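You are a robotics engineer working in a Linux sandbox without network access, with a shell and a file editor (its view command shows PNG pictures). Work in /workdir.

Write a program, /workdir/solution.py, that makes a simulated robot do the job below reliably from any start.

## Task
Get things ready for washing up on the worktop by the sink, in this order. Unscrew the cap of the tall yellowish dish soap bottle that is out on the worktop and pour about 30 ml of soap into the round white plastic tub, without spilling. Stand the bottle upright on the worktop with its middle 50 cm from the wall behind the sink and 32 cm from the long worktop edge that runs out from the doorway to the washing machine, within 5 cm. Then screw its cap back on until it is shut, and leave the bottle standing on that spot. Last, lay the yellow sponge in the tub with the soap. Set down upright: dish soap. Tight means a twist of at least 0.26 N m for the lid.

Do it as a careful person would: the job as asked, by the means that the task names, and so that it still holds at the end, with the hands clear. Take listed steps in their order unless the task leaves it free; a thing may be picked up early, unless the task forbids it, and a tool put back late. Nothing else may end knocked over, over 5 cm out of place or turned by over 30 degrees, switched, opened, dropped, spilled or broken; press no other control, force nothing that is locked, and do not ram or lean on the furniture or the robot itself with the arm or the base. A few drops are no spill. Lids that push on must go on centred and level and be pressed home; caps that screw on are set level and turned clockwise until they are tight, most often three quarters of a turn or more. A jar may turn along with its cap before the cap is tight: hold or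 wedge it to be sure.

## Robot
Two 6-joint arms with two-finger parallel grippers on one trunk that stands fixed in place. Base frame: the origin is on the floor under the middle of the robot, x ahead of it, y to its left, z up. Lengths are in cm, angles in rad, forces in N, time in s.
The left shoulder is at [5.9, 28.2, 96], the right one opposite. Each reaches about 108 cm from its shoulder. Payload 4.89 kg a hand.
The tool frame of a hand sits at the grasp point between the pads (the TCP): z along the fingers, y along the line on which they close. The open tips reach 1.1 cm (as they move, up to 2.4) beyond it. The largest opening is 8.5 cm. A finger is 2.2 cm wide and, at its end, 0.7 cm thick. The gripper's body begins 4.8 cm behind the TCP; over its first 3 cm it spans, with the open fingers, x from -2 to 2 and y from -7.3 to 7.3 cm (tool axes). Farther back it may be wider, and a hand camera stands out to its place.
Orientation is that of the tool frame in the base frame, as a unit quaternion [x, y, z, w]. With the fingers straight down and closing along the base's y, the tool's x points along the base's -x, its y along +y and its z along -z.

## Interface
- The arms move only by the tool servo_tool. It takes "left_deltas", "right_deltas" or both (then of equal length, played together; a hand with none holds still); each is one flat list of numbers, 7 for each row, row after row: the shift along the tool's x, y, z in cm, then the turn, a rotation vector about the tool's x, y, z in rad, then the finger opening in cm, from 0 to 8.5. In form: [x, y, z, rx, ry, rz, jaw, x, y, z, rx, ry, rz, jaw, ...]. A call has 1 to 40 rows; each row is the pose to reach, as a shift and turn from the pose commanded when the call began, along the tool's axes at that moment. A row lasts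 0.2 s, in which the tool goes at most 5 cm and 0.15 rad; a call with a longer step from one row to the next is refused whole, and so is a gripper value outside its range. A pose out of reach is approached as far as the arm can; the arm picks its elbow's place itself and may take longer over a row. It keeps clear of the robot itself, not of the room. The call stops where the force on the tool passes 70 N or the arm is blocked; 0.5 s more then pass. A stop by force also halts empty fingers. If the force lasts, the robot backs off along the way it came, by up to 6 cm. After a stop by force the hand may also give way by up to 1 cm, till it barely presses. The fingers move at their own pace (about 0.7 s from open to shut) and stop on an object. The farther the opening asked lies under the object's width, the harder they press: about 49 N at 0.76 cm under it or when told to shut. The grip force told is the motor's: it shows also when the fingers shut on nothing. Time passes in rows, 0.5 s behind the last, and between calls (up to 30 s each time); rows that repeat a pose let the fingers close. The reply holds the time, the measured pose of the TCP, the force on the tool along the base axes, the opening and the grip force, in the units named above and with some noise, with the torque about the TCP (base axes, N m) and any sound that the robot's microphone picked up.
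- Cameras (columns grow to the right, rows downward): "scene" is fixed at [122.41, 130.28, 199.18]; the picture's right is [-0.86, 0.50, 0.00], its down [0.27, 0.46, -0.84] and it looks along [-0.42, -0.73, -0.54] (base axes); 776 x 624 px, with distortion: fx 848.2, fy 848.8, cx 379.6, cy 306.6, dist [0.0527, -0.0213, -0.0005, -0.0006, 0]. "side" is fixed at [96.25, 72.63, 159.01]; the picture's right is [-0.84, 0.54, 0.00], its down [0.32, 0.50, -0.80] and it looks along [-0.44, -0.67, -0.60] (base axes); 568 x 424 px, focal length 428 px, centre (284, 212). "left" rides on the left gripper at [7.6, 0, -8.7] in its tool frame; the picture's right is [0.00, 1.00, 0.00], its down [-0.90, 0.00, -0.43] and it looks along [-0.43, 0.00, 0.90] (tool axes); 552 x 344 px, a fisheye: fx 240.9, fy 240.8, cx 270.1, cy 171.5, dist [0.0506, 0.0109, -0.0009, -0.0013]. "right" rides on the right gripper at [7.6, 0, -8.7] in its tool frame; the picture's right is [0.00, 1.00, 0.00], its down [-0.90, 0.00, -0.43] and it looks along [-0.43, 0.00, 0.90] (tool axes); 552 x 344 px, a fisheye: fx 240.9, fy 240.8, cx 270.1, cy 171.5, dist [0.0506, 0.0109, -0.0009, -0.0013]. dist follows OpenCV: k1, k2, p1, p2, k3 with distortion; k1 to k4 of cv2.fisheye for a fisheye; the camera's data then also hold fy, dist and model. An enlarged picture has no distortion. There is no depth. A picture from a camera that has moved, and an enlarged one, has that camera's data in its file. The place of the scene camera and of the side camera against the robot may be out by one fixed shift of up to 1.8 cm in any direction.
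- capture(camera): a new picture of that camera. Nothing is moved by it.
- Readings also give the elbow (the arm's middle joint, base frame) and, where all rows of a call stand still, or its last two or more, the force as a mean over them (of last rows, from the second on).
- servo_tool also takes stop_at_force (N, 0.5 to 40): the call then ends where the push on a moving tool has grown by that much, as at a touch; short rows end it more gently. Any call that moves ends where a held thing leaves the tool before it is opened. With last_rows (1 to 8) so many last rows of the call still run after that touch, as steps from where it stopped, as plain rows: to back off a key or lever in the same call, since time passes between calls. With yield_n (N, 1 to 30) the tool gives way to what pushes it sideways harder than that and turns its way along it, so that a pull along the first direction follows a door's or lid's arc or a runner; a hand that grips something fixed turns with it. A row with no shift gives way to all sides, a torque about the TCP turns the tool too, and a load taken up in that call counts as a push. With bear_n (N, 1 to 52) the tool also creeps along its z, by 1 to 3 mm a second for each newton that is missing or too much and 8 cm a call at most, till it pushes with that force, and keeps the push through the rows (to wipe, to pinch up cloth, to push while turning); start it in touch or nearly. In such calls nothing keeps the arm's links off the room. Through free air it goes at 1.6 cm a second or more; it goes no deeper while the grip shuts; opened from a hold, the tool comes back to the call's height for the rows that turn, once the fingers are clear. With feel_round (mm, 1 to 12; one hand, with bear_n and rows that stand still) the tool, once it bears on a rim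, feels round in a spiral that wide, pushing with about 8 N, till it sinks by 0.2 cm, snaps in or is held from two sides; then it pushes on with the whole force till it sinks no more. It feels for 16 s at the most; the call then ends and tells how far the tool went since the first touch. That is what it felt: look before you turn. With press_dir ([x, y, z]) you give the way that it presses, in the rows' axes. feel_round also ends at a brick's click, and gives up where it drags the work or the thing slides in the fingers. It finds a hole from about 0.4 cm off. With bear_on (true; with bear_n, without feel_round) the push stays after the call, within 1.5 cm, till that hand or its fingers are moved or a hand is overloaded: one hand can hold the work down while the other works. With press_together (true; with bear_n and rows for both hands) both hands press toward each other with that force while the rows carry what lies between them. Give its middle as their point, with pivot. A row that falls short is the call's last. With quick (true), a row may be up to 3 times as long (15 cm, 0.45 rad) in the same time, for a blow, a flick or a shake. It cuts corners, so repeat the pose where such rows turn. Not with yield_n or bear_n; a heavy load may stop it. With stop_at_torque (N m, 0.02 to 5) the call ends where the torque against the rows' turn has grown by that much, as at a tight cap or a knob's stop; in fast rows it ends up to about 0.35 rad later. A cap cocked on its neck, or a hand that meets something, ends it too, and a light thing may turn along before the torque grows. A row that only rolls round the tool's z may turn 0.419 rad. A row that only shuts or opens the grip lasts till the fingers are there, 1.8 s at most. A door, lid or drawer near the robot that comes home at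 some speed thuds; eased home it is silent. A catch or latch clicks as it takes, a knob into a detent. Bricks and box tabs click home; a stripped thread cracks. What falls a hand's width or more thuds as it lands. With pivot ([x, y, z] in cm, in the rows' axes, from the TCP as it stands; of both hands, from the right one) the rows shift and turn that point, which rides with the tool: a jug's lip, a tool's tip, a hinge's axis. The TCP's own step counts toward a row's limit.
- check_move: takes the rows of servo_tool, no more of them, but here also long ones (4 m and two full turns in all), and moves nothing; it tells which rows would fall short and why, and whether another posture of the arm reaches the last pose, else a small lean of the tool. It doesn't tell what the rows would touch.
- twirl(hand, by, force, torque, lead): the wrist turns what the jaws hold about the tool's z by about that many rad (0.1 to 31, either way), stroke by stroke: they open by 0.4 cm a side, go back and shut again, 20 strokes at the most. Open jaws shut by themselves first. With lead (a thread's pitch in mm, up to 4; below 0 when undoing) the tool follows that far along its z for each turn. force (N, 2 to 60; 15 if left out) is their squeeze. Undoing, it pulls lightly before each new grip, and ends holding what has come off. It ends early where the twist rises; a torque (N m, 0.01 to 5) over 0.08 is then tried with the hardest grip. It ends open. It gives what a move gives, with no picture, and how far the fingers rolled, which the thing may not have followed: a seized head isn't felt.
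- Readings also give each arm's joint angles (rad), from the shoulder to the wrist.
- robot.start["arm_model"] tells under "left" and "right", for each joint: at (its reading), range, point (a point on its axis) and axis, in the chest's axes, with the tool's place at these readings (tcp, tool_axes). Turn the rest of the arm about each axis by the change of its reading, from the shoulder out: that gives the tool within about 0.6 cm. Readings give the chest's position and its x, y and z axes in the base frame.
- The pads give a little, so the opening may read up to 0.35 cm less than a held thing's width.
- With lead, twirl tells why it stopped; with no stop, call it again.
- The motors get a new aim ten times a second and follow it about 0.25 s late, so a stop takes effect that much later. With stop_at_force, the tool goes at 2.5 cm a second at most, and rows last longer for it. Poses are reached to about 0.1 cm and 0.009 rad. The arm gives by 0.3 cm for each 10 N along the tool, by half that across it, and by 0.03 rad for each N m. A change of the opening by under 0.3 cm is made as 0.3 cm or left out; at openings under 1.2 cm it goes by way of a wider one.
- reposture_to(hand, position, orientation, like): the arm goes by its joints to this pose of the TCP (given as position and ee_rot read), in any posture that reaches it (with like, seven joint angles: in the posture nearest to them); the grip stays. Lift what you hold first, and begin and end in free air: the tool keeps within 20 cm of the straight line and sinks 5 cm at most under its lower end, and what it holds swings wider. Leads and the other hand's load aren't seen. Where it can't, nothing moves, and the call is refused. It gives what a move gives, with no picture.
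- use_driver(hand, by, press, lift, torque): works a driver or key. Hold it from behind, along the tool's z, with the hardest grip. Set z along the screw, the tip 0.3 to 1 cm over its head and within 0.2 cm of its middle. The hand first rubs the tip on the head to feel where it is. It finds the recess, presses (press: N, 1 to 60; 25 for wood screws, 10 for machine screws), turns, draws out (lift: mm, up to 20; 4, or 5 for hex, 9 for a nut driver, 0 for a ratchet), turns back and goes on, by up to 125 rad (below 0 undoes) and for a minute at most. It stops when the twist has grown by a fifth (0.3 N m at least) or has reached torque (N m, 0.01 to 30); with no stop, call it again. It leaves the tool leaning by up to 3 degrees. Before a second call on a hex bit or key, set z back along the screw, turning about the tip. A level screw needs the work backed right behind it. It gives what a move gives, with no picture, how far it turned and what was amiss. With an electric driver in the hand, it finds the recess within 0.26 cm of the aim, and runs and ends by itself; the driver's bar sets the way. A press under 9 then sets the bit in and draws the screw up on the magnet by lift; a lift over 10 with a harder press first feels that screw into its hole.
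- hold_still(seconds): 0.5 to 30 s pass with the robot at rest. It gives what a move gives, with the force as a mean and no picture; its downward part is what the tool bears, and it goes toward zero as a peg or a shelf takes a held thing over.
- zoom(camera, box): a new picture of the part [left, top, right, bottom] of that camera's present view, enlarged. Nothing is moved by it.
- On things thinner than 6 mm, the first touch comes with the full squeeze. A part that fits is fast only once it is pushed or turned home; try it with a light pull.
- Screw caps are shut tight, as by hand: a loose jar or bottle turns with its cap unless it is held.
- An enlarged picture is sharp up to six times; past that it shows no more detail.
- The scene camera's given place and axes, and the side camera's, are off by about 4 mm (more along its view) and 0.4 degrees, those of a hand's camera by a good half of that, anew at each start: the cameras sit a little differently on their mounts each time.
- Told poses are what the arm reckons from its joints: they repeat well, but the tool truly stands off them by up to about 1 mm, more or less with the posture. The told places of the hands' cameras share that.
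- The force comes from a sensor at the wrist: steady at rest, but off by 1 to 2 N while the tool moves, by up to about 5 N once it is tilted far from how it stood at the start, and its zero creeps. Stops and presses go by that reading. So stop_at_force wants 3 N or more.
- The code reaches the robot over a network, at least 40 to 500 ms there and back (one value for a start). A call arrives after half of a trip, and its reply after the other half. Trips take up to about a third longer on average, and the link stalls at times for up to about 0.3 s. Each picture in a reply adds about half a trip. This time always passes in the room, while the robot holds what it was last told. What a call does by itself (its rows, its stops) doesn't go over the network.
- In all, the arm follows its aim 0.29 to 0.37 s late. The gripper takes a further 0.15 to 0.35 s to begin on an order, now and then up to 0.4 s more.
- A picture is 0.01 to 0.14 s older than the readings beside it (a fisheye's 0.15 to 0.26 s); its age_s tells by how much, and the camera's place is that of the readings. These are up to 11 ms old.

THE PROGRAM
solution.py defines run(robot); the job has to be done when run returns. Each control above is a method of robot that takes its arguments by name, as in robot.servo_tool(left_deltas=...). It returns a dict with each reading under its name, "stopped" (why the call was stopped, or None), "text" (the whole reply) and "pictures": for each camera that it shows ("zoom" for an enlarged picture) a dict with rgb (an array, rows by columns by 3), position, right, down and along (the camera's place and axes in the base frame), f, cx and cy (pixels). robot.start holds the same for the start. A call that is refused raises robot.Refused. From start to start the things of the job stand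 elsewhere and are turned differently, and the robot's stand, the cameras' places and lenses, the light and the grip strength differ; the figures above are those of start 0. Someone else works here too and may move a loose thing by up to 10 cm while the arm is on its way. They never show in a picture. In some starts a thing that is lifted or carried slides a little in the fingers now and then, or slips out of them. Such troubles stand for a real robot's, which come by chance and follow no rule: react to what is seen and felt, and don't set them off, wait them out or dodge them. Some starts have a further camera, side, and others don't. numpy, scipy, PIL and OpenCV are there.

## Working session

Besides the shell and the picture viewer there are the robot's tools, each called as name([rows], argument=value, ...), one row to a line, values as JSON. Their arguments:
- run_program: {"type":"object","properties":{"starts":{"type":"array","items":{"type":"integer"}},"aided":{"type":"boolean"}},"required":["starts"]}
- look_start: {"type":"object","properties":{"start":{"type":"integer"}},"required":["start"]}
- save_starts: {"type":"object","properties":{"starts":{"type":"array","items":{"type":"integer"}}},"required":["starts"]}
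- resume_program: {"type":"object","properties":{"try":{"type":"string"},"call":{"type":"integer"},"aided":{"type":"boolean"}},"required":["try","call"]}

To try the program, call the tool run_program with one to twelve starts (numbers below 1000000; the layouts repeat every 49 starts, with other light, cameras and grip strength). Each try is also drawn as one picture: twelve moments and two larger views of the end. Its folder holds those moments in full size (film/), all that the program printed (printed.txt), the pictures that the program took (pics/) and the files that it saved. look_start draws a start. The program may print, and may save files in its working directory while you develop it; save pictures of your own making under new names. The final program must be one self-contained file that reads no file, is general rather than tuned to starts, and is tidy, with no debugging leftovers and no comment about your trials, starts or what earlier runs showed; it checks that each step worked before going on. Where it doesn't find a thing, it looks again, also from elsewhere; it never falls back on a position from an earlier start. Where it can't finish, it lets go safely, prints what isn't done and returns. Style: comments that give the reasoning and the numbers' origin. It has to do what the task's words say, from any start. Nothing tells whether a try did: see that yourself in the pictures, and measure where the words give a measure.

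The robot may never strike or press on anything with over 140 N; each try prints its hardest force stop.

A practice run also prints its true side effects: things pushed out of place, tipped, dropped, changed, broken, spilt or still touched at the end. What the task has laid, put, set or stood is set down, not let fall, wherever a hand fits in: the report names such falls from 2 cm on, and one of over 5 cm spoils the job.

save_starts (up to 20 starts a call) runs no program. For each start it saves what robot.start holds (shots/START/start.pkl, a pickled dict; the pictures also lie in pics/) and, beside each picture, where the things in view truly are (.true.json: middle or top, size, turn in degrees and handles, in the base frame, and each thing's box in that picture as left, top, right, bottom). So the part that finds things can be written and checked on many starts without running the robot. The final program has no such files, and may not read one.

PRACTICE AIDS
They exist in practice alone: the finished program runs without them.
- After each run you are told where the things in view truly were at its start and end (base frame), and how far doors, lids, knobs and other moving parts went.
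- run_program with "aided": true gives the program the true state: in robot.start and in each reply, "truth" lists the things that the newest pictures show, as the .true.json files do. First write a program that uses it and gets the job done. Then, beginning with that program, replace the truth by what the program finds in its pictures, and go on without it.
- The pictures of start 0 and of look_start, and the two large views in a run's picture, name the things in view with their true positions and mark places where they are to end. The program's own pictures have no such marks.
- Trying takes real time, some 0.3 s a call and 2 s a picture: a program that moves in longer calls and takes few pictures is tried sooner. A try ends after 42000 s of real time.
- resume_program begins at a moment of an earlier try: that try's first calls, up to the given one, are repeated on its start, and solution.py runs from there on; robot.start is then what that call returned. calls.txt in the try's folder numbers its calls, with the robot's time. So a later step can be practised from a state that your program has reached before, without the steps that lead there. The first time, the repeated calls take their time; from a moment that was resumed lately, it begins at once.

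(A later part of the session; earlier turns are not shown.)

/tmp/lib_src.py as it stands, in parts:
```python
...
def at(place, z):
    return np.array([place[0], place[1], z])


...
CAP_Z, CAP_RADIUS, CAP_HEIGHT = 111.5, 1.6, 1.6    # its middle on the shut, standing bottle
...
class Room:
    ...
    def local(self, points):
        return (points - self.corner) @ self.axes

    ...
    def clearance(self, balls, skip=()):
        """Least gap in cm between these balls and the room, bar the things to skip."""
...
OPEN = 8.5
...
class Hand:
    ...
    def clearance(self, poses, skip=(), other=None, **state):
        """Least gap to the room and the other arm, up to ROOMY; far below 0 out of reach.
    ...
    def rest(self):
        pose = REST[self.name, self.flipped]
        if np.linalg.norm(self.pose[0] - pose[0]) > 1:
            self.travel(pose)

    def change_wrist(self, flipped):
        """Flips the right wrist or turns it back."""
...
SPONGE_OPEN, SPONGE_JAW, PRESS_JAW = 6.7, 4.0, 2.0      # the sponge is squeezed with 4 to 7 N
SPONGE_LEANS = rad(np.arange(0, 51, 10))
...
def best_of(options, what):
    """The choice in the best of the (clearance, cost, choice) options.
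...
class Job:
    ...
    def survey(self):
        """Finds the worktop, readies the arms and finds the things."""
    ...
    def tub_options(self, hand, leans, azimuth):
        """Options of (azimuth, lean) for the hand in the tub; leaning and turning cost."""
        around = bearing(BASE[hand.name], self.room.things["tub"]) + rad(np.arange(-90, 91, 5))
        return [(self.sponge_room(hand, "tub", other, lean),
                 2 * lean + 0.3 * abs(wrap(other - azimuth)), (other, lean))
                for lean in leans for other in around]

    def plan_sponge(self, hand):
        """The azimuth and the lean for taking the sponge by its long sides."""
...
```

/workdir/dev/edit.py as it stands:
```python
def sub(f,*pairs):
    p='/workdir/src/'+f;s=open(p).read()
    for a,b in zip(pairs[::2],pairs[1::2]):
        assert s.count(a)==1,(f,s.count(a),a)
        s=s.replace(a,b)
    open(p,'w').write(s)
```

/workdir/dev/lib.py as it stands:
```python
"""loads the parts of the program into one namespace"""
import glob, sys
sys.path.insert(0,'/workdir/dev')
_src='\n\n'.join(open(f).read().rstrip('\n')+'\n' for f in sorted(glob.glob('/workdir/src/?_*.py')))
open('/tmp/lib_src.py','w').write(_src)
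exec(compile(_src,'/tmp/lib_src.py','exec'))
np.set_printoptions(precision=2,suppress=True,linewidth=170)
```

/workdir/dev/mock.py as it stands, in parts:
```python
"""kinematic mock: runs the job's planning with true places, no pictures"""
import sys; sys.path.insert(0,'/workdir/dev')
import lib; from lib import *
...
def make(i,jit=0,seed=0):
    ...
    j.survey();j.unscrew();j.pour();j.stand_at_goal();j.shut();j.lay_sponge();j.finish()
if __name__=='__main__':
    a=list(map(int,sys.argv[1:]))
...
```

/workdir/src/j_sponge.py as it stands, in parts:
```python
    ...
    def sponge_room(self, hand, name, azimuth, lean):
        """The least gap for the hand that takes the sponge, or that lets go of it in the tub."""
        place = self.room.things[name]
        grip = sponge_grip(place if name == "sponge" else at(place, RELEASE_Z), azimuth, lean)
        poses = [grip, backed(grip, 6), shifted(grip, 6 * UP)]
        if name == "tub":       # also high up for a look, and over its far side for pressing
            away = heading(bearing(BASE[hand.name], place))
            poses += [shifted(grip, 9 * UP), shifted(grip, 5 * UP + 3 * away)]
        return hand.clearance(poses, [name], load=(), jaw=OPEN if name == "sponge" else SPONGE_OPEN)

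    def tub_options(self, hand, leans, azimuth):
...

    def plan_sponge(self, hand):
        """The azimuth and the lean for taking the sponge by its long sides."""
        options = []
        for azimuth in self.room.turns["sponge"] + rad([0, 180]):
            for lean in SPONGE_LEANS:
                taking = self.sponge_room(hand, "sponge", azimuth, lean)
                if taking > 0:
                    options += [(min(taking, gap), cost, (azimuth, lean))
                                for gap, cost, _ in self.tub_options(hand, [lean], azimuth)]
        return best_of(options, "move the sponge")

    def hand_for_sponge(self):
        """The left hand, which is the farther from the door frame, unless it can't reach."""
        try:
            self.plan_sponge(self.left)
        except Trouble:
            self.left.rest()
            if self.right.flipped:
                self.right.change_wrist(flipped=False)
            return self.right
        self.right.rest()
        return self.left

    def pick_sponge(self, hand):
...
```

```bash
cd /workdir; cat > dev/t_tubroom.py <<'E'
import sys; sys.path.insert(0,'/workdir/dev')
from mock import *
from multiprocessing import Pool
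def one(i):
    m,j=make(i);j.survey();room=j.room;room.things['bottle']=at(room.goal,CAP_Z)
    j.right.change_wrist(False);j.right.rest();j.left.rest()
    out=f'{i:2} {m.o[:2]} tub {room.local(room.things["tub"])[:2]} sp {room.local(room.things["sponge"])[:2]}'
    for h in (j.left,j.right):
        out+=' | '+h.name[0]
        for lean in SPONGE_LEANS:
            o=j.tub_options(h,[lean],0);g=[x[0] for x in o]
            out+=f' {max(max(g),-9):4.1f}/{sum(x>0 for x in g):2}'
        try:
            a,l=j.plan_sponge(h);out+=f' -> {np.degrees(l):.0f}'
        except Trouble: out+=' -> --'
    return out
if __name__=='__main__':
    for r in Pool(2).map(one,range(49),1): print(r)
E
export OMP_NUM_THREADS=1; python3 dev/t_tubroom.py
```

```text
 0 [ 48. -35.] tub [16.  38.6] sp [17.  11.5] | l  4.0/37  4.0/37  4.0/37  4.0/37  4.0/37  4.0/35 -> 10 | r  1.0/37  3.0/34  4.0/23  4.0/20  4.0/19  4.0/18 -> --
 1 [ 48. -45.] tub [19.9 33.6] sp [17.  11.5] | l  4.0/37  4.0/37  4.0/37  4.0/34  4.0/32  4.0/31 -> 30 | r  4.0/37  4.0/37  4.0/37  4.0/25  4.0/22  4.0/20 -> 30
 2 [ 53. -45.] tub [31.7 32.8] sp [17.  11.5] | l -9.0/ 0 -9.0/ 0 -9.0/ 0  4.0/11  4.0/16  4.0/16 -> 40 | r -9.0/ 0  4.0/31  4.0/27  4.0/23  4.0/20  4.0/18 -> 30
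 3 [ 48. -35.] tub [11.8 35.5] sp [17.  11.5] | l  4.0/37  4.0/37  4.0/37  4.0/37  4.0/37  4.0/37 -> 10 | r  2.1/37  3.9/29  4.0/21  4.0/19  4.0/18  4.0/18 -> --
 4 [ 53. -45.] tub [17.9 53.8] sp [17.  11.5] | l  4.0/37  4.0/37  4.0/37  4.0/37  4.0/37  4.0/37 -> 40 | r  4.0/37  4.0/37  4.0/37  4.0/36  4.0/35  4.0/32 -> 30
 5 [ 43. -45.] tub [24.3 35.5] sp [17.  11.5] | l  4.0/37  4.0/37  4.0/31  4.0/29  4.0/29  4.0/27 -> 20 | r  3.0/37  4.0/37  4.0/37  4.0/26  4.0/23  4.0/21 -> 30
 6 [ 48. -45.] tub [11.9 46.7] sp [17.  11.5] | l  4.0/37  4.0/37  4.0/37  4.0/37  4.0/37  4.0/37 -> 30 | r  4.0/37  4.0/37  4.0/37  4.0/37  4.0/37  4.0/37 -> 30
 7 [ 43. -40.] tub [11.4 40.7] sp [17.  11.5] | l  4.0/37  4.0/37  4.0/37  4.0/37  4.0/34  4.0/34 -> 10 | r  4.0/37  4.0/37  4.0/37  4.0/27  4.0/22  4.0/20 -> 50
 8 [ 53. -45.] tub [ 6.7 40.7] sp [17.  11.5] | l  4.0/37  4.0/37  4.0/37  4.0/37  4.0/37  4.0/37 -> 40 | r  4.0/37  4.0/37  4.0/37  4.0/37  4.0/37  4.0/25 -> 30
 9 [ 43. -40.] tub [15.9 32.6] sp [17.  11.5] | l  4.0/37  4.0/37  4.0/37  4.0/37  4.0/37  4.0/33 -> 10 | r  1.7/37  3.4/29  4.0/21  4.0/19  4.0/18  4.0/17 -> --
10 [ 48. -40.] tub [37.1 30. ] sp [17.  11.5] | l -9.0/ 0 -9.0/ 0 -9.0/ 0  1.6/13  1.8/13  2.5/13 -> 30 | r -9.0/ 0 -0.2/ 0  1.6/ 5  2.7/ 9  3.0/11  3.6/10 -> 50
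11 [ 48. -35.] tub [46.1 44.9] sp [17.  11.5] | l -9.0/ 0 -9.0/ 0 -9.0/ 0  0.2/ 1  1.7/ 3  1.0/ 3 -> 40 | r -9.0/ 0 -9.0/ 0 -9.0/ 0 -9.0/ 0 -9.0/ 0 -0.8/ 0 -> --
12 [ 48. -35.] tub [18.3 38.9] sp [17.  11.5] | l  4.0/37  4.0/37  4.0/37  4.0/35  4.0/35  4.0/34 -> 10 | r  0.3/37  1.9/28  3.5/21  4.0/20  4.0/19  4.0/18 -> --
13 [ 53. -45.] tub [11.5 53.7] sp [17.  11.5] | l  4.0/37  4.0/37  4.0/37  4.0/37  4.0/37  4.0/37 -> 40 | r  4.0/37  4.0/37  4.0/37  4.0/37  4.0/37  4.0/37 -> 30
14 [ 48. -45.] tub [32.1 35.8] sp [17.  11.5] | l -9.0/ 0 -9.0/ 0  4.0/16  4.0/18  4.0/15  4.0/16 -> 30 | r  3.6/37  3.8/36  3.4/28  3.6/23  3.8/19  3.6/15 -> 30
15 [ 43. -40.] tub [34.2 30.6] sp [17.  11.5] | l -9.0/ 0  2.0/ 7  2.0/25  3.2/19  3.6/17  4.0/18 -> 10 | r -1.9/ 0 -0.3/ 0  1.3/ 5  1.9/ 9  2.6/11  3.0/10 -> 50
16 [ 53. -35.] tub [ 7.5 43.3] sp [17.  11.5] | l  4.0/37  4.0/37  4.0/37  4.0/37  4.0/37  4.0/37 -> 20 | r  4.0/37  4.0/37  4.0/37  4.0/33  4.0/24  4.0/22 -> 50
17 [ 43. -40.] tub [ 6.5 35.1] sp [17.  11.5] | l  4.0/37  4.0/37  4.0/32  4.0/27  4.0/26  4.0/26 -> 10 | r  4.0/37  4.0/37  4.0/29  4.0/21  4.0/19  4.0/18 -> 50
18 [ 48. -45.] tub [15.1 43.4] sp [17.  11.5] | l  4.0/37  4.0/37  4.0/37  4.0/37  4.0/37  4.0/37 -> 30 | r  4.0/37  4.0/37  4.0/37  4.0/37  4.0/37  4.0/29 -> 30
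19 [ 48. -45.] tub [12.2 52.5] sp [17.  11.5] | l  4.0/37  4.0/37  4.0/37  4.0/37  4.0/37  4.0/37 -> 30 | r  4.0/37  4.0/37  4.0/37  4.0/37  4.0/37  4.0/37 -> 30
20 [ 48. -35.] tub [39.7 30. ] sp [17.  11.5] | l -9.0/ 0 -9.0/ 0 -9.0/ 0  0.8/ 6  1.1/ 5  1.7/11 -> 50 | r -9.0/ 0 -9.0/ 0 -2.8/ 0 -0.8/ 0  1.4/ 3  1.7/ 4 -> --
21 [ 48. -45.] tub [33.  36.8] sp [17.  11.5] | l -9.0/ 0 -9.0/ 0  3.2/13  4.0/14  4.0/13  4.0/15 -> 30 | r  4.0/37  2.9/34  2.9/28  3.0/21  3.1/15  3.0/12 -> 30
22 [ 48. -40.] tub [37.9 35.5] sp [17.  11.5] | l -9.0/ 0 -9.0/ 0  1.4/ 7  2.2/13  4.0/13  4.0/13 -> 20 | r -9.0/ 0 -9.0/ 0  2.5/ 8  2.2/ 9  2.1/ 9  2.5/ 8 -> 50
23 [ 38. -50.] tub [47.2 27.1] sp [17.  11.5] | l -9.0/ 0 -9.0/ 0 -9.0/ 0 -9.0/ 0 -9.0/ 0 -5.0/ 0 -> -- | r -2.8/ 0 -2.8/ 0 -1.7/ 0 -1.8/ 0  1.2/ 5  1.6/ 4 -> 40
24 [ 43. -55.] tub [ 6.7 48.4] sp [16.9 11.5] | l  4.0/37  4.0/37  4.0/30  4.0/26  4.0/25  4.0/26 -> 40 | r  4.0/37  4.0/37  4.0/37  4.0/37  4.0/37  4.0/37 -> 20
25 [ 53. -40.] tub [34.7 36.3] sp [17.  11.5] | l -9.0/ 0 -9.0/ 0 -9.0/ 0  4.0/13  4.0/12  4.0/13 -> 30 | r -9.0/ 0 -9.0/ 0  2.7/10  2.2/13  2.3/12  2.4/12 -> 40
26 [ 53. -40.] tub [18.6 45.1] sp [17.  11.5] | l  4.0/37  4.0/37  4.0/37  4.0/37  4.0/32  4.0/31 -> 30 | r  4.0/37  4.0/37  4.0/37  4.0/37  4.0/28  4.0/24 -> 40
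27 [ 48. -35.] tub [ 6.6 52.5] sp [17.  11.5] | l  4.0/37  4.0/37  4.0/37  4.0/37  4.0/37  4.0/37 -> 10 | r  4.0/37  4.0/37  4.0/37  4.0/37  4.0/34  4.0/27 -> --
28 [ 48. -40.] tub [18.8 37.4] sp [17.  11.5] | l  4.0/37  4.0/37  4.0/37  4.0/35  4.0/34  4.0/33 -> 20 | r  2.7/37  4.0/37  4.0/33  4.0/23  4.0/21  4.0/20 -> 40
29 [ 53. -40.] tub [10.9 44. ] sp [17.  11.5] | l  4.0/37  4.0/37  4.0/37  4.0/37  4.0/37  4.0/37 -> 30 | r  4.0/37  4.0/37  4.0/37  4.0/37  4.0/34  4.0/24 -> 40
30 [ 53. -45.] tub [17.9 38.6] sp [17.  11.5] | l  4.0/37  4.0/37  4.0/37  4.0/35  4.0/34  4.0/33 -> 40 | r  4.0/37  4.0/37  4.0/37  4.0/37  4.0/27  4.0/23 -> 30
31 [ 53. -35.] tub [11.6 33.3] sp [17.  11.5] | l  4.0/37  4.0/37  4.0/37  4.0/37  4.0/37  4.0/37 -> 20 | r  2.3/37  4.0/28  4.0/21  4.0/19  4.0/18  4.0/18 -> --
32 [ 48. -40.] tub [12.2 41.8] sp [17.  11.5] | l  4.0/37  4.0/37  4.0/37  4.0/37  4.0/37  4.0/37 -> 20 | r  4.0/37  4.0/37  4.0/37  4.0/37  4.0/24  4.0/22 -> 50
33 [ 48. -40.] tub [15.2 33.5] sp [17.  11.5] | l  4.0/37  4.0/37  4.0/37  4.0/37  4.0/37  4.0/34 -> 20 | r  3.3/37  4.0/37  4.0/25  4.0/21  4.0/19  4.0/18 -> 40
34 [ 48. -35.] tub [18.2 34.7] sp [17.  11.5] | l  4.0/37  4.0/37  4.0/37  4.0/36  4.0/35  4.0/33 -> 10 | r -0.2/ 0  1.8/20  3.4/18  4.0/17  4.0/17  4.0/17 -> --
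35 [ 48. -45.] tub [11.1 45.5] sp [17.  11.5] | l  4.0/37  4.0/37  4.0/37  4.0/37  4.0/37  4.0/37 -> 30 | r  4.0/37  4.0/37  4.0/37  4.0/37  4.0/37  4.0/37 -> 30
36 [ 43. -40.] tub [17.9 52.4] sp [17.  11.5] | l  4.0/37  4.0/37  4.0/37  4.0/37  4.0/37  4.0/37 -> 10 | r  4.0/37  4.0/37  4.0/37  4.0/36  4.0/29  4.0/26 -> 50
37 [ 48. -45.] tub [17.4 45.7] sp [17.  11.5] | l  4.0/37  4.0/37  4.0/37  4.0/37  4.0/36  4.0/35 -> 30 | r  4.0/37  4.0/37  4.0/37  4.0/37  4.0/37  4.0/35 -> 30
38 [ 48. -35.] tub [10.  46.8] sp [17.  11.5] | l  4.0/37  4.0/37  4.0/37  4.0/37  4.0/37  4.0/37 -> 10 | r  4.0/37  4.0/37  4.0/37  4.0/34  4.0/24  4.0/22 -> --
39 [ 43. -40.] tub [11.5 36.7] sp [17.  11.5] | l  4.0/37  4.0/37  4.0/37  4.0/33  4.0/33  4.0/33 -> 10 | r  3.8/37  4.0/37  4.0/29  4.0/22  4.0/20  4.0/19 -> 50
40 [ 53. -45.] tub [15.5 33.7] sp [17.  11.5] | l  4.0/37  4.0/37  4.0/37  4.0/37  4.0/37  4.0/34 -> 40 | r  4.0/37  4.0/37  4.0/37  4.0/26  4.0/22  4.0/21 -> 30
41 [ 43. -40.] tub [18.9 55.7] sp [17.  11.5] | l  4.0/37  4.0/37  4.0/37  4.0/37  4.0/37  4.0/37 -> 10 | r  4.0/37  4.0/36  4.0/34  4.0/33  4.0/29  4.0/26 -> 50
42 [ 43. -40.] tub [42.4 29.3] sp [17.  11.5] | l -9.0/ 0 -9.0/ 0 -9.0/ 0 -1.9/ 0 -0.2/ 0  0.1/ 1 -> 50 | r -9.0/ 0 -1.4/ 0 -0.4/ 0  0.5/ 3  2.5/ 8  2.5/ 6 -> 50
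43 [ 38. -50.] tub [26.4 32.6] sp [17.  11.5] | l -9.0/ 0  4.0/35  4.0/35  4.0/28  4.0/27  4.0/26 -> 20 | r  4.0/37  4.0/37  4.0/37  4.0/27  4.0/23  4.0/21 -> 20
44 [ 48. -40.] tub [36.3 32. ] sp [17.  11.5] | l -9.0/ 0 -9.0/ 0 -9.0/ 0  2.8/15  3.1/16  3.9/17 -> 30 | r -9.0/ 0  0.6/ 4  2.4/ 7  2.6/11  3.1/11  3.4/10 -> 50
45 [ 48. -40.] tub [42.7 33.6] sp [17.  11.5] | l -9.0/ 0 -9.0/ 0 -9.0/ 0 -9.0/ 0 -1.2/ 0  1.4/ 3 -> 50 | r -9.0/ 0 -9.0/ 0 -0.3/ 0  1.6/ 4  3.1/ 7  2.9/ 7 -> 50
46 [ 48. -35.] tub [13.1 46.3] sp [17.  11.5] | l  4.0/37  4.0/37  4.0/37  4.0/37  4.0/37  4.0/37 -> 10 | r  3.6/37  4.0/37  4.0/36  4.0/28  4.0/23  4.0/21 -> --
47 [ 48. -40.] tub [ 8.9 49.1] sp [17.  11.5] | l  4.0/37  4.0/37  4.0/37  4.0/37  4.0/37  4.0/37 -> 20 | r  4.0/37  4.0/37  4.0/37  4.0/37  4.0/37  4.0/34 -> 50
48 [ 53. -45.] tub [37.6 35.9] sp [17.  11.5] | l -9.0/ 0 -9.0/ 0 -9.0/ 0 -9.0/ 0  2.2/ 5  3.6/ 7 -> 40 | r -9.0/ 0 -9.0/ 0  3.4/15  3.3/16  3.2/14  3.5/13 -> 30
```

View /workdir/runs/045_start42/pics/184_left.png

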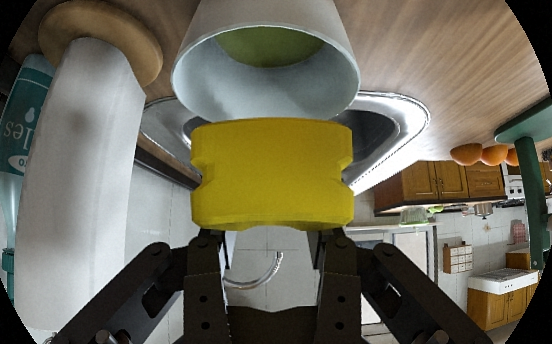

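```bash
cd /workdir; python3 - <<'E'
import sys; sys.path.insert(0,'dev')
from edit import sub
sub('j_sponge.py',
'''        return hand.clearance(poses, [name], load=(), jaw=OPEN if name == "sponge" else SPONGE_OPEN)
''',
'''        jaw = OPEN if name == "sponge" else SPONGE_OPEN
        return hand.clearance(poses, [name], jaw=jaw, load=(), flipped=False)
''',
'''    def plan_sponge(self, hand):
        """The azimuth and the lean for taking the sponge by its long sides."""
''',
'''    def sponge_options(self, hand):
        """Options of (azimuth, lean) for taking the sponge by its long sides to the tub."""
''',
'''        return best_of(options, "move the sponge")

    def hand_for_sponge(self):
        """The left hand, which is the farther from the door frame, unless it can't reach."""
        try:
            self.plan_sponge(self.left)
        except Trouble:
            self.left.rest()
            if self.right.flipped:
                self.right.change_wrist(flipped=False)
            return self.right
        self.right.rest()
        return self.left
''',
'''        return options

    def plan_sponge(self, hand):
        return best_of(self.sponge_options(hand), "move the sponge")

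    def hand_for_sponge(self):
        """The left hand, which is the farther from the door frame, unless it is short of room
        and the right has more. A closer look may shift a thing by a few mm, so under 1 cm is
        short."""
        def spare(hand):
            return max((gap for gap, _, _ in self.sponge_options(hand)), default=0)

        left, right = self.left, self.right
        right.rest()
        if spare(left) < 1:
            left.rest()
            if spare(right) > spare(left):
                if right.flipped:
                    right.change_wrist(flipped=False)
                return right
        return left
''')
E
cat > dev/t_spare.py <<'E'
import sys; sys.path.insert(0,'/workdir/dev')
from mock import *
from multiprocessing import Pool
def one(i):
    m,j=make(i);j.survey();room=j.room;room.things['bottle']=at(room.goal,CAP_Z)
    j.right.rest();j.left.rest()
    out=f'{i:2} {m.o[:2]} tub {room.local(room.things["tub"])[:2]}'
    for h in (j.left,j.right):
        o=j.sponge_options(h);g=max((x[0] for x in o),default=0)
        out+=f' | {h.name[0]} best {max(g,-9):4.1f} n {sum(x[0]>0 for x in o):3}'
        o=[x for x in o if x[0]>0]
        if o:
            b=max(o,key=lambda x:x[0]-x[1]);out+=f' chosen gap {b[0]:.1f} lean {np.degrees(b[2][1]):.0f}'
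        else: out+=' '*23
    return out
if __name__=='__main__':
    for r in Pool(2).map(one,range(49),1): print(r)
E
export OMP_NUM_THREADS=1; python3 dev/t_spare.py; grep -n "def find_sponge" -A42 src/d_find.py
```

```text
 0 [ 48. -35.] tub [16.  38.6] | l best  1.8 n 178 chosen gap 1.7 lean 10 | r best  0.0 n   0                       
 1 [ 48. -45.] tub [19.9 33.6] | l best  1.7 n  63 chosen gap 1.7 lean 30 | r best  1.7 n  47 chosen gap 1.7 lean 30
 2 [ 53. -45.] tub [31.7 32.8] | l best  1.8 n  32 chosen gap 1.8 lean 40 | r best  1.8 n  88 chosen gap 1.7 lean 30
 3 [ 48. -35.] tub [11.8 35.5] | l best  1.8 n 174 chosen gap 1.7 lean 10 | r best  0.0 n   0                       
 4 [ 53. -45.] tub [17.9 53.8] | l best  1.8 n  74 chosen gap 1.8 lean 40 | r best  1.8 n 140 chosen gap 1.7 lean 30
 5 [ 43. -45.] tub [24.3 35.5] | l best  1.8 n 103 chosen gap 1.7 lean 20 | r best  1.8 n  70 chosen gap 1.4 lean 30
 6 [ 48. -45.] tub [11.9 46.7] | l best  1.8 n 102 chosen gap 1.7 lean 30 | r best  1.8 n 111 chosen gap 1.7 lean 30
 7 [ 43. -40.] tub [11.4 40.7] | l best  1.8 n 169 chosen gap 1.7 lean 10 | r best  0.7 n  20 chosen gap 0.7 lean 50
 8 [ 53. -45.] tub [ 6.7 40.7] | l best  1.8 n  54 chosen gap 1.8 lean 40 | r best  1.8 n 136 chosen gap 1.7 lean 30
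 9 [ 43. -40.] tub [15.9 32.6] | l best  1.7 n 107 chosen gap 1.7 lean 10 | r best  0.0 n   0                       
10 [ 48. -40.] tub [37.1 30. ] | l best  1.8 n  39 chosen gap 1.6 lean 30 | r best  1.8 n  21 chosen gap 1.8 lean 50
11 [ 48. -35.] tub [46.1 44.9] | l best  1.7 n   7 chosen gap 1.7 lean 40 | r best  0.0 n   0                       
12 [ 48. -35.] tub [18.3 38.9] | l best  1.8 n 176 chosen gap 1.7 lean 10 | r best  0.0 n   0                       
13 [ 53. -45.] tub [11.5 53.7] | l best  1.8 n  74 chosen gap 1.8 lean 40 | r best  1.8 n 148 chosen gap 1.7 lean 30
14 [ 48. -45.] tub [32.1 35.8] | l best  1.8 n  49 chosen gap 1.7 lean 30 | r best  1.8 n  57 chosen gap 1.7 lean 30
15 [ 43. -40.] tub [34.2 30.6] | l best  1.8 n  86 chosen gap 1.7 lean 10 | r best  0.7 n  10 chosen gap 0.7 lean 50
16 [ 53. -35.] tub [ 7.5 43.3] | l best  1.8 n 146 chosen gap 1.7 lean 20 | r best  0.3 n  22 chosen gap 0.3 lean 50
17 [ 43. -40.] tub [ 6.5 35.1] | l best  1.8 n 144 chosen gap 1.7 lean 10 | r best  0.7 n  18 chosen gap 0.7 lean 50
18 [ 48. -45.] tub [15.1 43.4] | l best  1.8 n 101 chosen gap 1.7 lean 30 | r best  1.8 n 103 chosen gap 1.7 lean 30
19 [ 48. -45.] tub [12.2 52.5] | l best  1.8 n 108 chosen gap 1.7 lean 30 | r best  1.8 n 111 chosen gap 1.7 lean 30
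20 [ 48. -35.] tub [39.7 30. ] | l best  1.7 n  22 chosen gap 1.7 lean 50 | r best  0.0 n   0                       
21 [ 48. -45.] tub [33.  36.8] | l best  1.8 n  42 chosen gap 1.7 lean 30 | r best  1.8 n  48 chosen gap 1.7 lean 30
22 [ 48. -40.] tub [37.9 35.5] | l best  1.8 n  46 chosen gap 1.4 lean 20 | r best  1.8 n  17 chosen gap 1.8 lean 50
23 [ 38. -50.] tub [47.2 27.1] | l best -5.0 n   0                        | r best  1.6 n   9 chosen gap 1.2 lean 40
24 [ 43. -55.] tub [ 6.7 48.4] | l best  1.8 n  49 chosen gap 1.8 lean 40 | r best  1.8 n 148 chosen gap 1.8 lean 20
25 [ 53. -40.] tub [34.7 36.3] | l best  1.8 n  38 chosen gap 1.7 lean 30 | r best  1.8 n  24 chosen gap 1.4 lean 40
26 [ 53. -40.] tub [18.6 45.1] | l best  1.8 n 100 chosen gap 1.7 lean 30 | r best  1.8 n  52 chosen gap 1.4 lean 40
27 [ 48. -35.] tub [ 6.6 52.5] | l best  1.8 n 185 chosen gap 1.7 lean 10 | r best  0.0 n   0                       
28 [ 48. -40.] tub [18.8 37.4] | l best  1.8 n 130 chosen gap 1.7 lean 20 | r best  0.7 n  41 chosen gap 0.7 lean 40
29 [ 53. -40.] tub [10.9 44. ] | l best  1.8 n 106 chosen gap 1.7 lean 30 | r best  1.8 n  58 chosen gap 1.4 lean 40
30 [ 53. -45.] tub [17.9 38.6] | l best  1.8 n  61 chosen gap 1.8 lean 40 | r best  1.8 n 124 chosen gap 1.7 lean 30
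31 [ 53. -35.] tub [11.6 33.3] | l best  1.7 n 111 chosen gap 1.7 lean 20 | r best  0.0 n   0                       
32 [ 48. -40.] tub [12.2 41.8] | l best  1.8 n 139 chosen gap 1.7 lean 20 | r best  1.8 n  46 chosen gap 1.8 lean 50
33 [ 48. -40.] tub [15.2 33.5] | l best  1.7 n 103 chosen gap 1.7 lean 20 | r best  0.6 n  19 chosen gap 0.6 lean 40
34 [ 48. -35.] tub [18.2 34.7] | l best  1.7 n 145 chosen gap 1.7 lean 10 | r best  0.0 n   0                       
35 [ 48. -45.] tub [11.1 45.5] | l best  1.8 n  99 chosen gap 1.7 lean 30 | r best  1.8 n 111 chosen gap 1.7 lean 30
36 [ 43. -40.] tub [17.9 52.4] | l best  1.8 n 185 chosen gap 1.7 lean 10 | r best  0.7 n  26 chosen gap 0.7 lean 50
37 [ 48. -45.] tub [17.4 45.7] | l best  1.8 n 101 chosen gap 1.7 lean 30 | r best  1.8 n 109 chosen gap 1.7 lean 30
38 [ 48. -35.] tub [10.  46.8] | l best  1.8 n 185 chosen gap 1.7 lean 10 | r best  0.0 n   0                       
39 [ 43. -40.] tub [11.5 36.7] | l best  1.8 n 163 chosen gap 1.7 lean 10 | r best  0.7 n  19 chosen gap 0.7 lean 50
40 [ 53. -45.] tub [15.5 33.7] | l best  0.7 n  35 chosen gap 0.7 lean 40 | r best  1.7 n  85 chosen gap 1.7 lean 30
41 [ 43. -40.] tub [18.9 55.7] | l best  1.8 n 185 chosen gap 1.7 lean 10 | r best  0.7 n  26 chosen gap 0.7 lean 50
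42 [ 43. -40.] tub [42.4 29.3] | l best  0.1 n   1 chosen gap 0.1 lean 50 | r best  0.7 n   6 chosen gap 0.7 lean 50
43 [ 38. -50.] tub [26.4 32.6] | l best  1.8 n  84 chosen gap 1.7 lean 20 | r best  1.8 n 108 chosen gap 1.6 lean 20
44 [ 48. -40.] tub [36.3 32. ] | l best  1.8 n  48 chosen gap 1.7 lean 30 | r best  1.8 n  21 chosen gap 1.8 lean 50
45 [ 48. -40.] tub [42.7 33.6] | l best  1.4 n   3 chosen gap 1.4 lean 50 | r best  1.8 n  14 chosen gap 1.8 lean 50
46 [ 48. -35.] tub [13.1 46.3] | l best  1.8 n 185 chosen gap 1.7 lean 10 | r best  0.0 n   0                       
47 [ 48. -40.] tub [ 8.9 49.1] | l best  1.8 n 143 chosen gap 1.7 lean 20 | r best  1.8 n  71 chosen gap 1.8 lean 50
48 [ 53. -45.] tub [37.6 35.9] | l best  1.8 n  12 chosen gap 1.8 lean 40 | r best  1.8 n  58 chosen gap 1.7 lean 30
240:def find_sponge(view, room):
241-    """The sponge's middle and the azimuth of its length, or None.
242-
243-    Its height is fitted too, as it may lie on the folded cloth or on the worktop. A sponge
244-    that has fallen onto its long edge is told as a flat one with the same top.
245-    """
246-    guesses, fits = [(93.0, rad(azimuth)) for azimuth in (0, 60, 120)], []
247-    for size, doubt in ((SPONGE, 1), (SPONGE[[0, 2, 1]], 2)):
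248-        found, misfit = best_fit(
249-            view, room, yellow_patches(view), 93.0,
250-            lambda numbers: sponge_points(numbers[:3], turn(UP, numbers[3]), size), guesses)
251-        if misfit < 0.45 and 89 < found[2] < 99:
252-            fits.append((doubt * misfit, found[:3] + (size[2] - SPONGE[2]) / 2 * UP, found[3]))
253-    return min(fits, key=lambda fit: fit[0])[1:] if fits else None
254-
255-
256-def find_held_sponge(view, expected, azimuth):
257-    """The middle of the sponge in the fingers and how far its far end hangs down, or None."""
258-    def shape(numbers):
259-        return sponge_points(numbers[:3], turn(UP, azimuth) @ turn([0, 1, 0], numbers[3]))
260-
261-    for patch in yellow_patches(view)[:1]:
262-        found, misfit = fit_outline(view, patch, shape, [*expected, 0])
263-        if misfit < 0.2:
264-            return found[:3], found[3]
265-    return None
266-
267-
268-def leaning(numbers):
269-    """The axes of a round part; its five numbers are its middle and its lean."""
270-    return Rotation.from_rotvec([*numbers[3:], 0]).as_matrix()
271-
272-
273-def round_part(numbers, profile):
274-    return numbers[:3] + rings(np.zeros(3), profile, 120) @ leaning(numbers).T
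275-
276-
277-def outline(view, profile, numbers):
278-    """48 points on a round part's outline, and the directions across it in the picture."""
279-    points = round_part(numbers, profile)
280-    pixels = view.pixels(points)
281-    # Stretched so that the outline's flat stretches get their share of directions.
282-    stretch = np.linalg.inv(np.linalg.cholesky(np.cov(pixels.T)))
```

```bash
cd /workdir; diff dev/bak/src_045/j_sponge.py src/j_sponge.py; md5sum solution.py; nproc
```

```text
11c11,12
<         return hand.clearance(poses, [name], load=(), jaw=OPEN if name == "sponge" else SPONGE_OPEN)
---
>         jaw = OPEN if name == "sponge" else SPONGE_OPEN
>         return hand.clearance(poses, [name], jaw=jaw, load=(), flipped=False)
20,21c21,22
<     def plan_sponge(self, hand):
<         """The azimuth and the lean for taking the sponge by its long sides."""
---
>     def sponge_options(self, hand):
>         """Options of (azimuth, lean) for taking the sponge by its long sides to the tub."""
29c30,33
<         return best_of(options, "move the sponge")
---
>         return options
> 
>     def plan_sponge(self, hand):
>         return best_of(self.sponge_options(hand), "move the sponge")
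32,41c36,50
<         """The left hand, which is the farther from the door frame, unless it can't reach."""
<         try:
<             self.plan_sponge(self.left)
<         except Trouble:
<             self.left.rest()
<             if self.right.flipped:
<                 self.right.change_wrist(flipped=False)
<             return self.right
<         self.right.rest()
<         return self.left
---
>         """The left hand, which is the farther from the door frame, unless it is short of room
>         and the right has more. A closer look may shift a thing by a few mm, so under 1 cm is
>         short."""
>         def spare(hand):
>             return max((gap for gap, _, _ in self.sponge_options(hand)), default=0)
> 
>         left, right = self.left, self.right
>         right.rest()
>         if spare(left) < 1:
>             left.rest()
>             if spare(right) > spare(left):
>                 if right.flipped:
>                     right.change_wrist(flipped=False)
>                 return right
>         return left
e2640f299985acdf2791af6369d6d148  solution.py
2
```

```bash
cd /workdir; cat src/g_cap.py src/i_shut.py
```

```text
    # ------------------------------------------------------------ the loose cap

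    def lift_cap(self, by):
        self.room.things.pop("cap", None)
        self.left.holds, self.left.load = "cap", [(0, 0, PADS, 1.8)]
        self.left.shift(by * UP, step=1.0)

    def cap_room(self, place, azimuth, lean):
        """The least gap for the open left hand at a cap on the worktop."""
        grip = cap_grip(place, azimuth, lean)
        return self.left.clearance([grip, backed(grip, 6)], ["cap"], jaw=CAP_OPEN, load=())

    def suits_cap(self, place):
        """Whether the cap may wait there: well in from the edge, and out of the way of the
        arm that is to hold the bottle at the goal."""
        u, v, _ = self.room.local(place)
        return u > 7 and v > GOAL[1] + 14

    def put_cap_down(self, lean):
        """Lays the cap on the nearest free place, with the hand leaning so, and looks at it."""
        left, room = self.left, self.room
        places = [room.place(u, v, WORKTOP + 1)
                  for u in range(10, 33, 4) for v in range(67, 100, 4)]
        options = []
        for place in places:
            for off in rad([0] if lean == CAP_LEAN else np.arange(-180, 180, 30)):
                azimuth = bearing(BASE["left"], place) + off
                cost = (0.1 * apart(place, left.pose[0]) + 0.05 * apart(place, room.goal)
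                        - 0.05 * room.local(place)[0])
                options.append((self.cap_room(place, azimuth, lean), cost, (place, azimuth)))
        place, azimuth = best_of(options, "lay the cap down")
        left.travel(cap_grip(place + 2 * UP, azimuth, lean), step=2)
        left.lower(2.8)
        left.release(CAP_OPEN)
        room.things["cap"] = place
        left.move(backed(left.aim, 6))
        if not self.spot("cap", left):
            self.search("cap")

    def plan_cap_grip(self):
        """The azimuth and the lean for taking the cap as it lies, and the lean for laying it
        down so that it comes nearer to lying with its closed end up.

        A cap on its back is turned onto its side. From there, it tips over by itself once it
        is turned by more than 27 degrees, for it is half as high as it is wide.
        """
        place, closed = self.room.things["cap"], self.room.turns["cap"]
        toward = bearing(BASE["left"], place)
        around = toward + rad(np.arange(-180, 180, 15))
        if closed[2] > 0.5:
            grips = [(azimuth, 20, 20) for azimuth in around]
        elif closed[2] < -0.5:
            grips = [(azimuth, *leans) for azimuth in around for leans in ((35, -50), (-45, 40))]
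        else:
            azimuth = bearing([0, 0], closed)
            grips = [(azimuth + side, lean, lean + by) for side, by in ((0, 50), (np.pi, -50))
                     for lean in range(-40, 41, 10) if -50 <= lean + by <= 40]
        return best_of([(self.cap_room(place, azimuth, rad(lean)),
                         0.3 * abs(wrap(azimuth - toward)) + 0.01 * abs(then),
                         (azimuth, rad(lean), rad(then))) for azimuth, lean, then in grips],
                       "take the cap")

    def pick_cap(self):
        """Takes the cap from the worktop; returns whether it lay upright, and the lean for
        laying it down again."""
        def grip(place):
            return cap_grip(place, *self.plan_cap_grip()[:2])

        self.left.jaw = CAP_OPEN
        for _ in range(TRIES):
            self.hover("cap", self.left, grip)
            upright, (azimuth, lean, then) = self.room.turns["cap"][2] > 0.5, self.plan_cap_grip()
            self.left.travel(backed(cap_grip(self.room.things["cap"], azimuth, lean), 6))
            if self.take_cap("cap", lambda place: cap_grip(place, azimuth, lean)):
                self.lift_cap(3)
                return upright, then
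        raise Trouble("the cap could not be picked up")

    def reach_cap(self):
        """Finds the fallen cap, and takes the bottle away if that or its arm is in the way."""
        room = self.room
        for last in (False, False, True):
            try:
                if not self.spot("cap", self.left):
                    self.search("cap")
                self.plan_cap_grip()
                return
            except Trouble:
                if last:
                    raise
            # Far from the edge, since a cap caught in the right hand falls out when that opens.
            away = room.things.get("cap", room.things["bottle"])
            self.stand_bottle([(place, 20 / (apart(place, away) + 1) - 0.1 * room.local(place)[0])
                               for place in self.bottle_places()])

    def recover_cap(self):
        """Has the fallen cap lie upright on a free place."""
        left, room = self.left, self.room
        for _ in range(TRIES):
            with suppress(Slipped):
                left.grip(CAP_OPEN)
                # Lost over the bottle and not seen on the worktop, it may sit on the neck.
                if apart(left.pose[0], room.things["bottle"]) < 3 and not self.spot("cap", left):
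                    self.take_cap_off()
                self.reach_cap()
                if room.turns["cap"][2] > 0.5 and self.suits_cap(room.things["cap"]):
                    return
                self.put_cap_down(self.pick_cap()[1])
        raise Trouble("the cap could not be laid upright")
    # ------------------------------------------------------------ shutting the bottle

    def centre_cap(self):
        """Brings the held cap level over the neck; returns its middle and the ring's, or None.

        Both are measured in the same picture, so the camera's own error drops out. A bottle
        that was set down askew has rocked by up to 2.5 cm, so that its ring may lie outside
        the picture or behind the cap: the next look is then wider and from higher up.
        """
        left, ring = self.left, at(self.room.things["bottle"], RING_Z)
        in_hand, radius = np.array([0.0, 0.0, PADS]), 2.0
        for _ in range(TRIES):
            cap = left.pose[0] + left.pose[1] @ in_hand
            view = left.look(np.vstack([rings(ring, [(-0.3, radius)]), rings(cap, [(1, 1.9)])]))
            seen_ring, seen_cap = find_round(view, RING, ring), find_round(view, CAP, cap)
            radius = 2.0 if seen_ring else 4.5
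            if not (seen_ring and seen_cap):
                left.shift(0.8 * UP)
                continue
            (ring, _), (cap, axes) = seen_ring, seen_cap
            self.room.things["bottle"] = at(ring, CAP_Z)
            in_hand = (cap - left.pose[0]) @ left.pose[1]
            tilt = np.cross(axes[:, 2], UP)
            tilt *= np.linalg.norm(tilt) > rad(2.5)      # less is within the fit's error
            if apart(cap, ring) < 0.1 and not tilt.any():
                return cap, ring
            left.move(shifted(turned(left.aim, cap, turn(tilt, 1)), at(ring - cap, 0)))
        return None

    def seat_cap(self):
        """Sets the held cap onto the neck; returns its middle, or None if it didn't go on.

        The cap has 0.1 cm of play on the neck. Its place is least sure along the camera's
        view, so where it meets the lip, it is set a little farther off, then a little nearer.
        """
        left, place = self.left, self.room.things["bottle"]
        middle = bearing(BASE["left"], place)
        left.travel(cap_grip(at(place, CAP_Z + 4.5), middle), step=2)
        left.move(cap_grip(at(place, CAP_Z + 3), middle + STROKE))
        for beyond in (0.04, 0.12, -0.04):
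            centred = self.centre_cap()
            if not centred:
                break
            (cap, ring), start = centred, left.pose
            # Over the ring, the cap's middle is 1.55 cm on the thread and 2.6 on the lip.
            left.shift(ring + beyond * heading(middle + STROKE) + 2.9 * UP - cap, step=0.8)
            met = left.lower(2.0, force=4)
            cap = cap + left.pose[0] - start[0]
            if met and cap[2] - ring[2] < 2.0:
                return cap
            left.move(start, step=0.8)
        left.shift(1.5 * UP)
        return None

    def tighten(self, cap):
        """Turns the seated cap clockwise until it is tight; tells whether it got so.

        That takes about three quarters of a turn. A cap that jams much sooner is cocked, one
        that never does has missed the thread: either is taken off again.
        """
        left, middle = self.left, bearing(BASE["left"], self.room.things["bottle"])
        angle = 0.0
        for stroke in range(8):
            if stroke:
                cap = self.regrip_cap(cap, middle + STROKE)
            start = left.aim
            # Slow rows, so that the twist grows little more while the stop takes effect.
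            rows = [shifted(turned(start, cap, turn(UP, -2 * STROKE * share)), -RISE * share * UP)
                    for share in np.linspace(0, 1, 31)[1:]]
            stopped = left.play(rows, stop_at_torque=TIGHT)
            angle += Rotation.from_matrix(start[1].T @ left.pose[1]).magnitude()
            cap = cap - RISE * UP
            if stopped:
                if "torque" in stopped and angle > rad(200):
                    self.room.shut = True
                    return True
                break
        self.loosen(cap)
        return False

    def shut(self):
        """Fetches the cap and screws it on while the right hand holds the bottle."""
        room = self.room
        for _ in range(TRIES):
            try:
                if apart(room.things["bottle"], room.goal) > 3.5:
                    self.stand_at_goal()
                upright, lean = self.pick_cap()
                cap = self.seat_cap() if upright else None
                if cap is not None and self.tighten(cap):
                    break
                self.put_cap_down(lean)         # for a fresh grip
            except Slipped:
                self.recover_cap()
        else:
            raise Trouble("the cap could not be screwed on")
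        self.let_go()
        self.keep_bottle()

    def keep_bottle(self):
        """Looks that the shut bottle stands at the goal, and carries it back if it was moved."""
        room = self.room
        self.left.jaw = CAP_OPEN        # shut fingers would hide the cap from the camera
        for _ in range(TRIES):
            self.search("bottle", "tub")
            cap = room.things["bottle"]
            if apart(cap, room.goal) < 3.8:     # the task's 5 cm, less the errors of the pictures
                return
            place = best_of([(self.passing(place), cost, at(place, CAP_Z))
                             for place, cost in self.goal_places()], "put the bottle back")
            self.carry_by_cap(bearing(BASE["left"], cap), bearing(BASE["left"], place), place)
        raise Trouble("the bottle does not stay on its spot")
```

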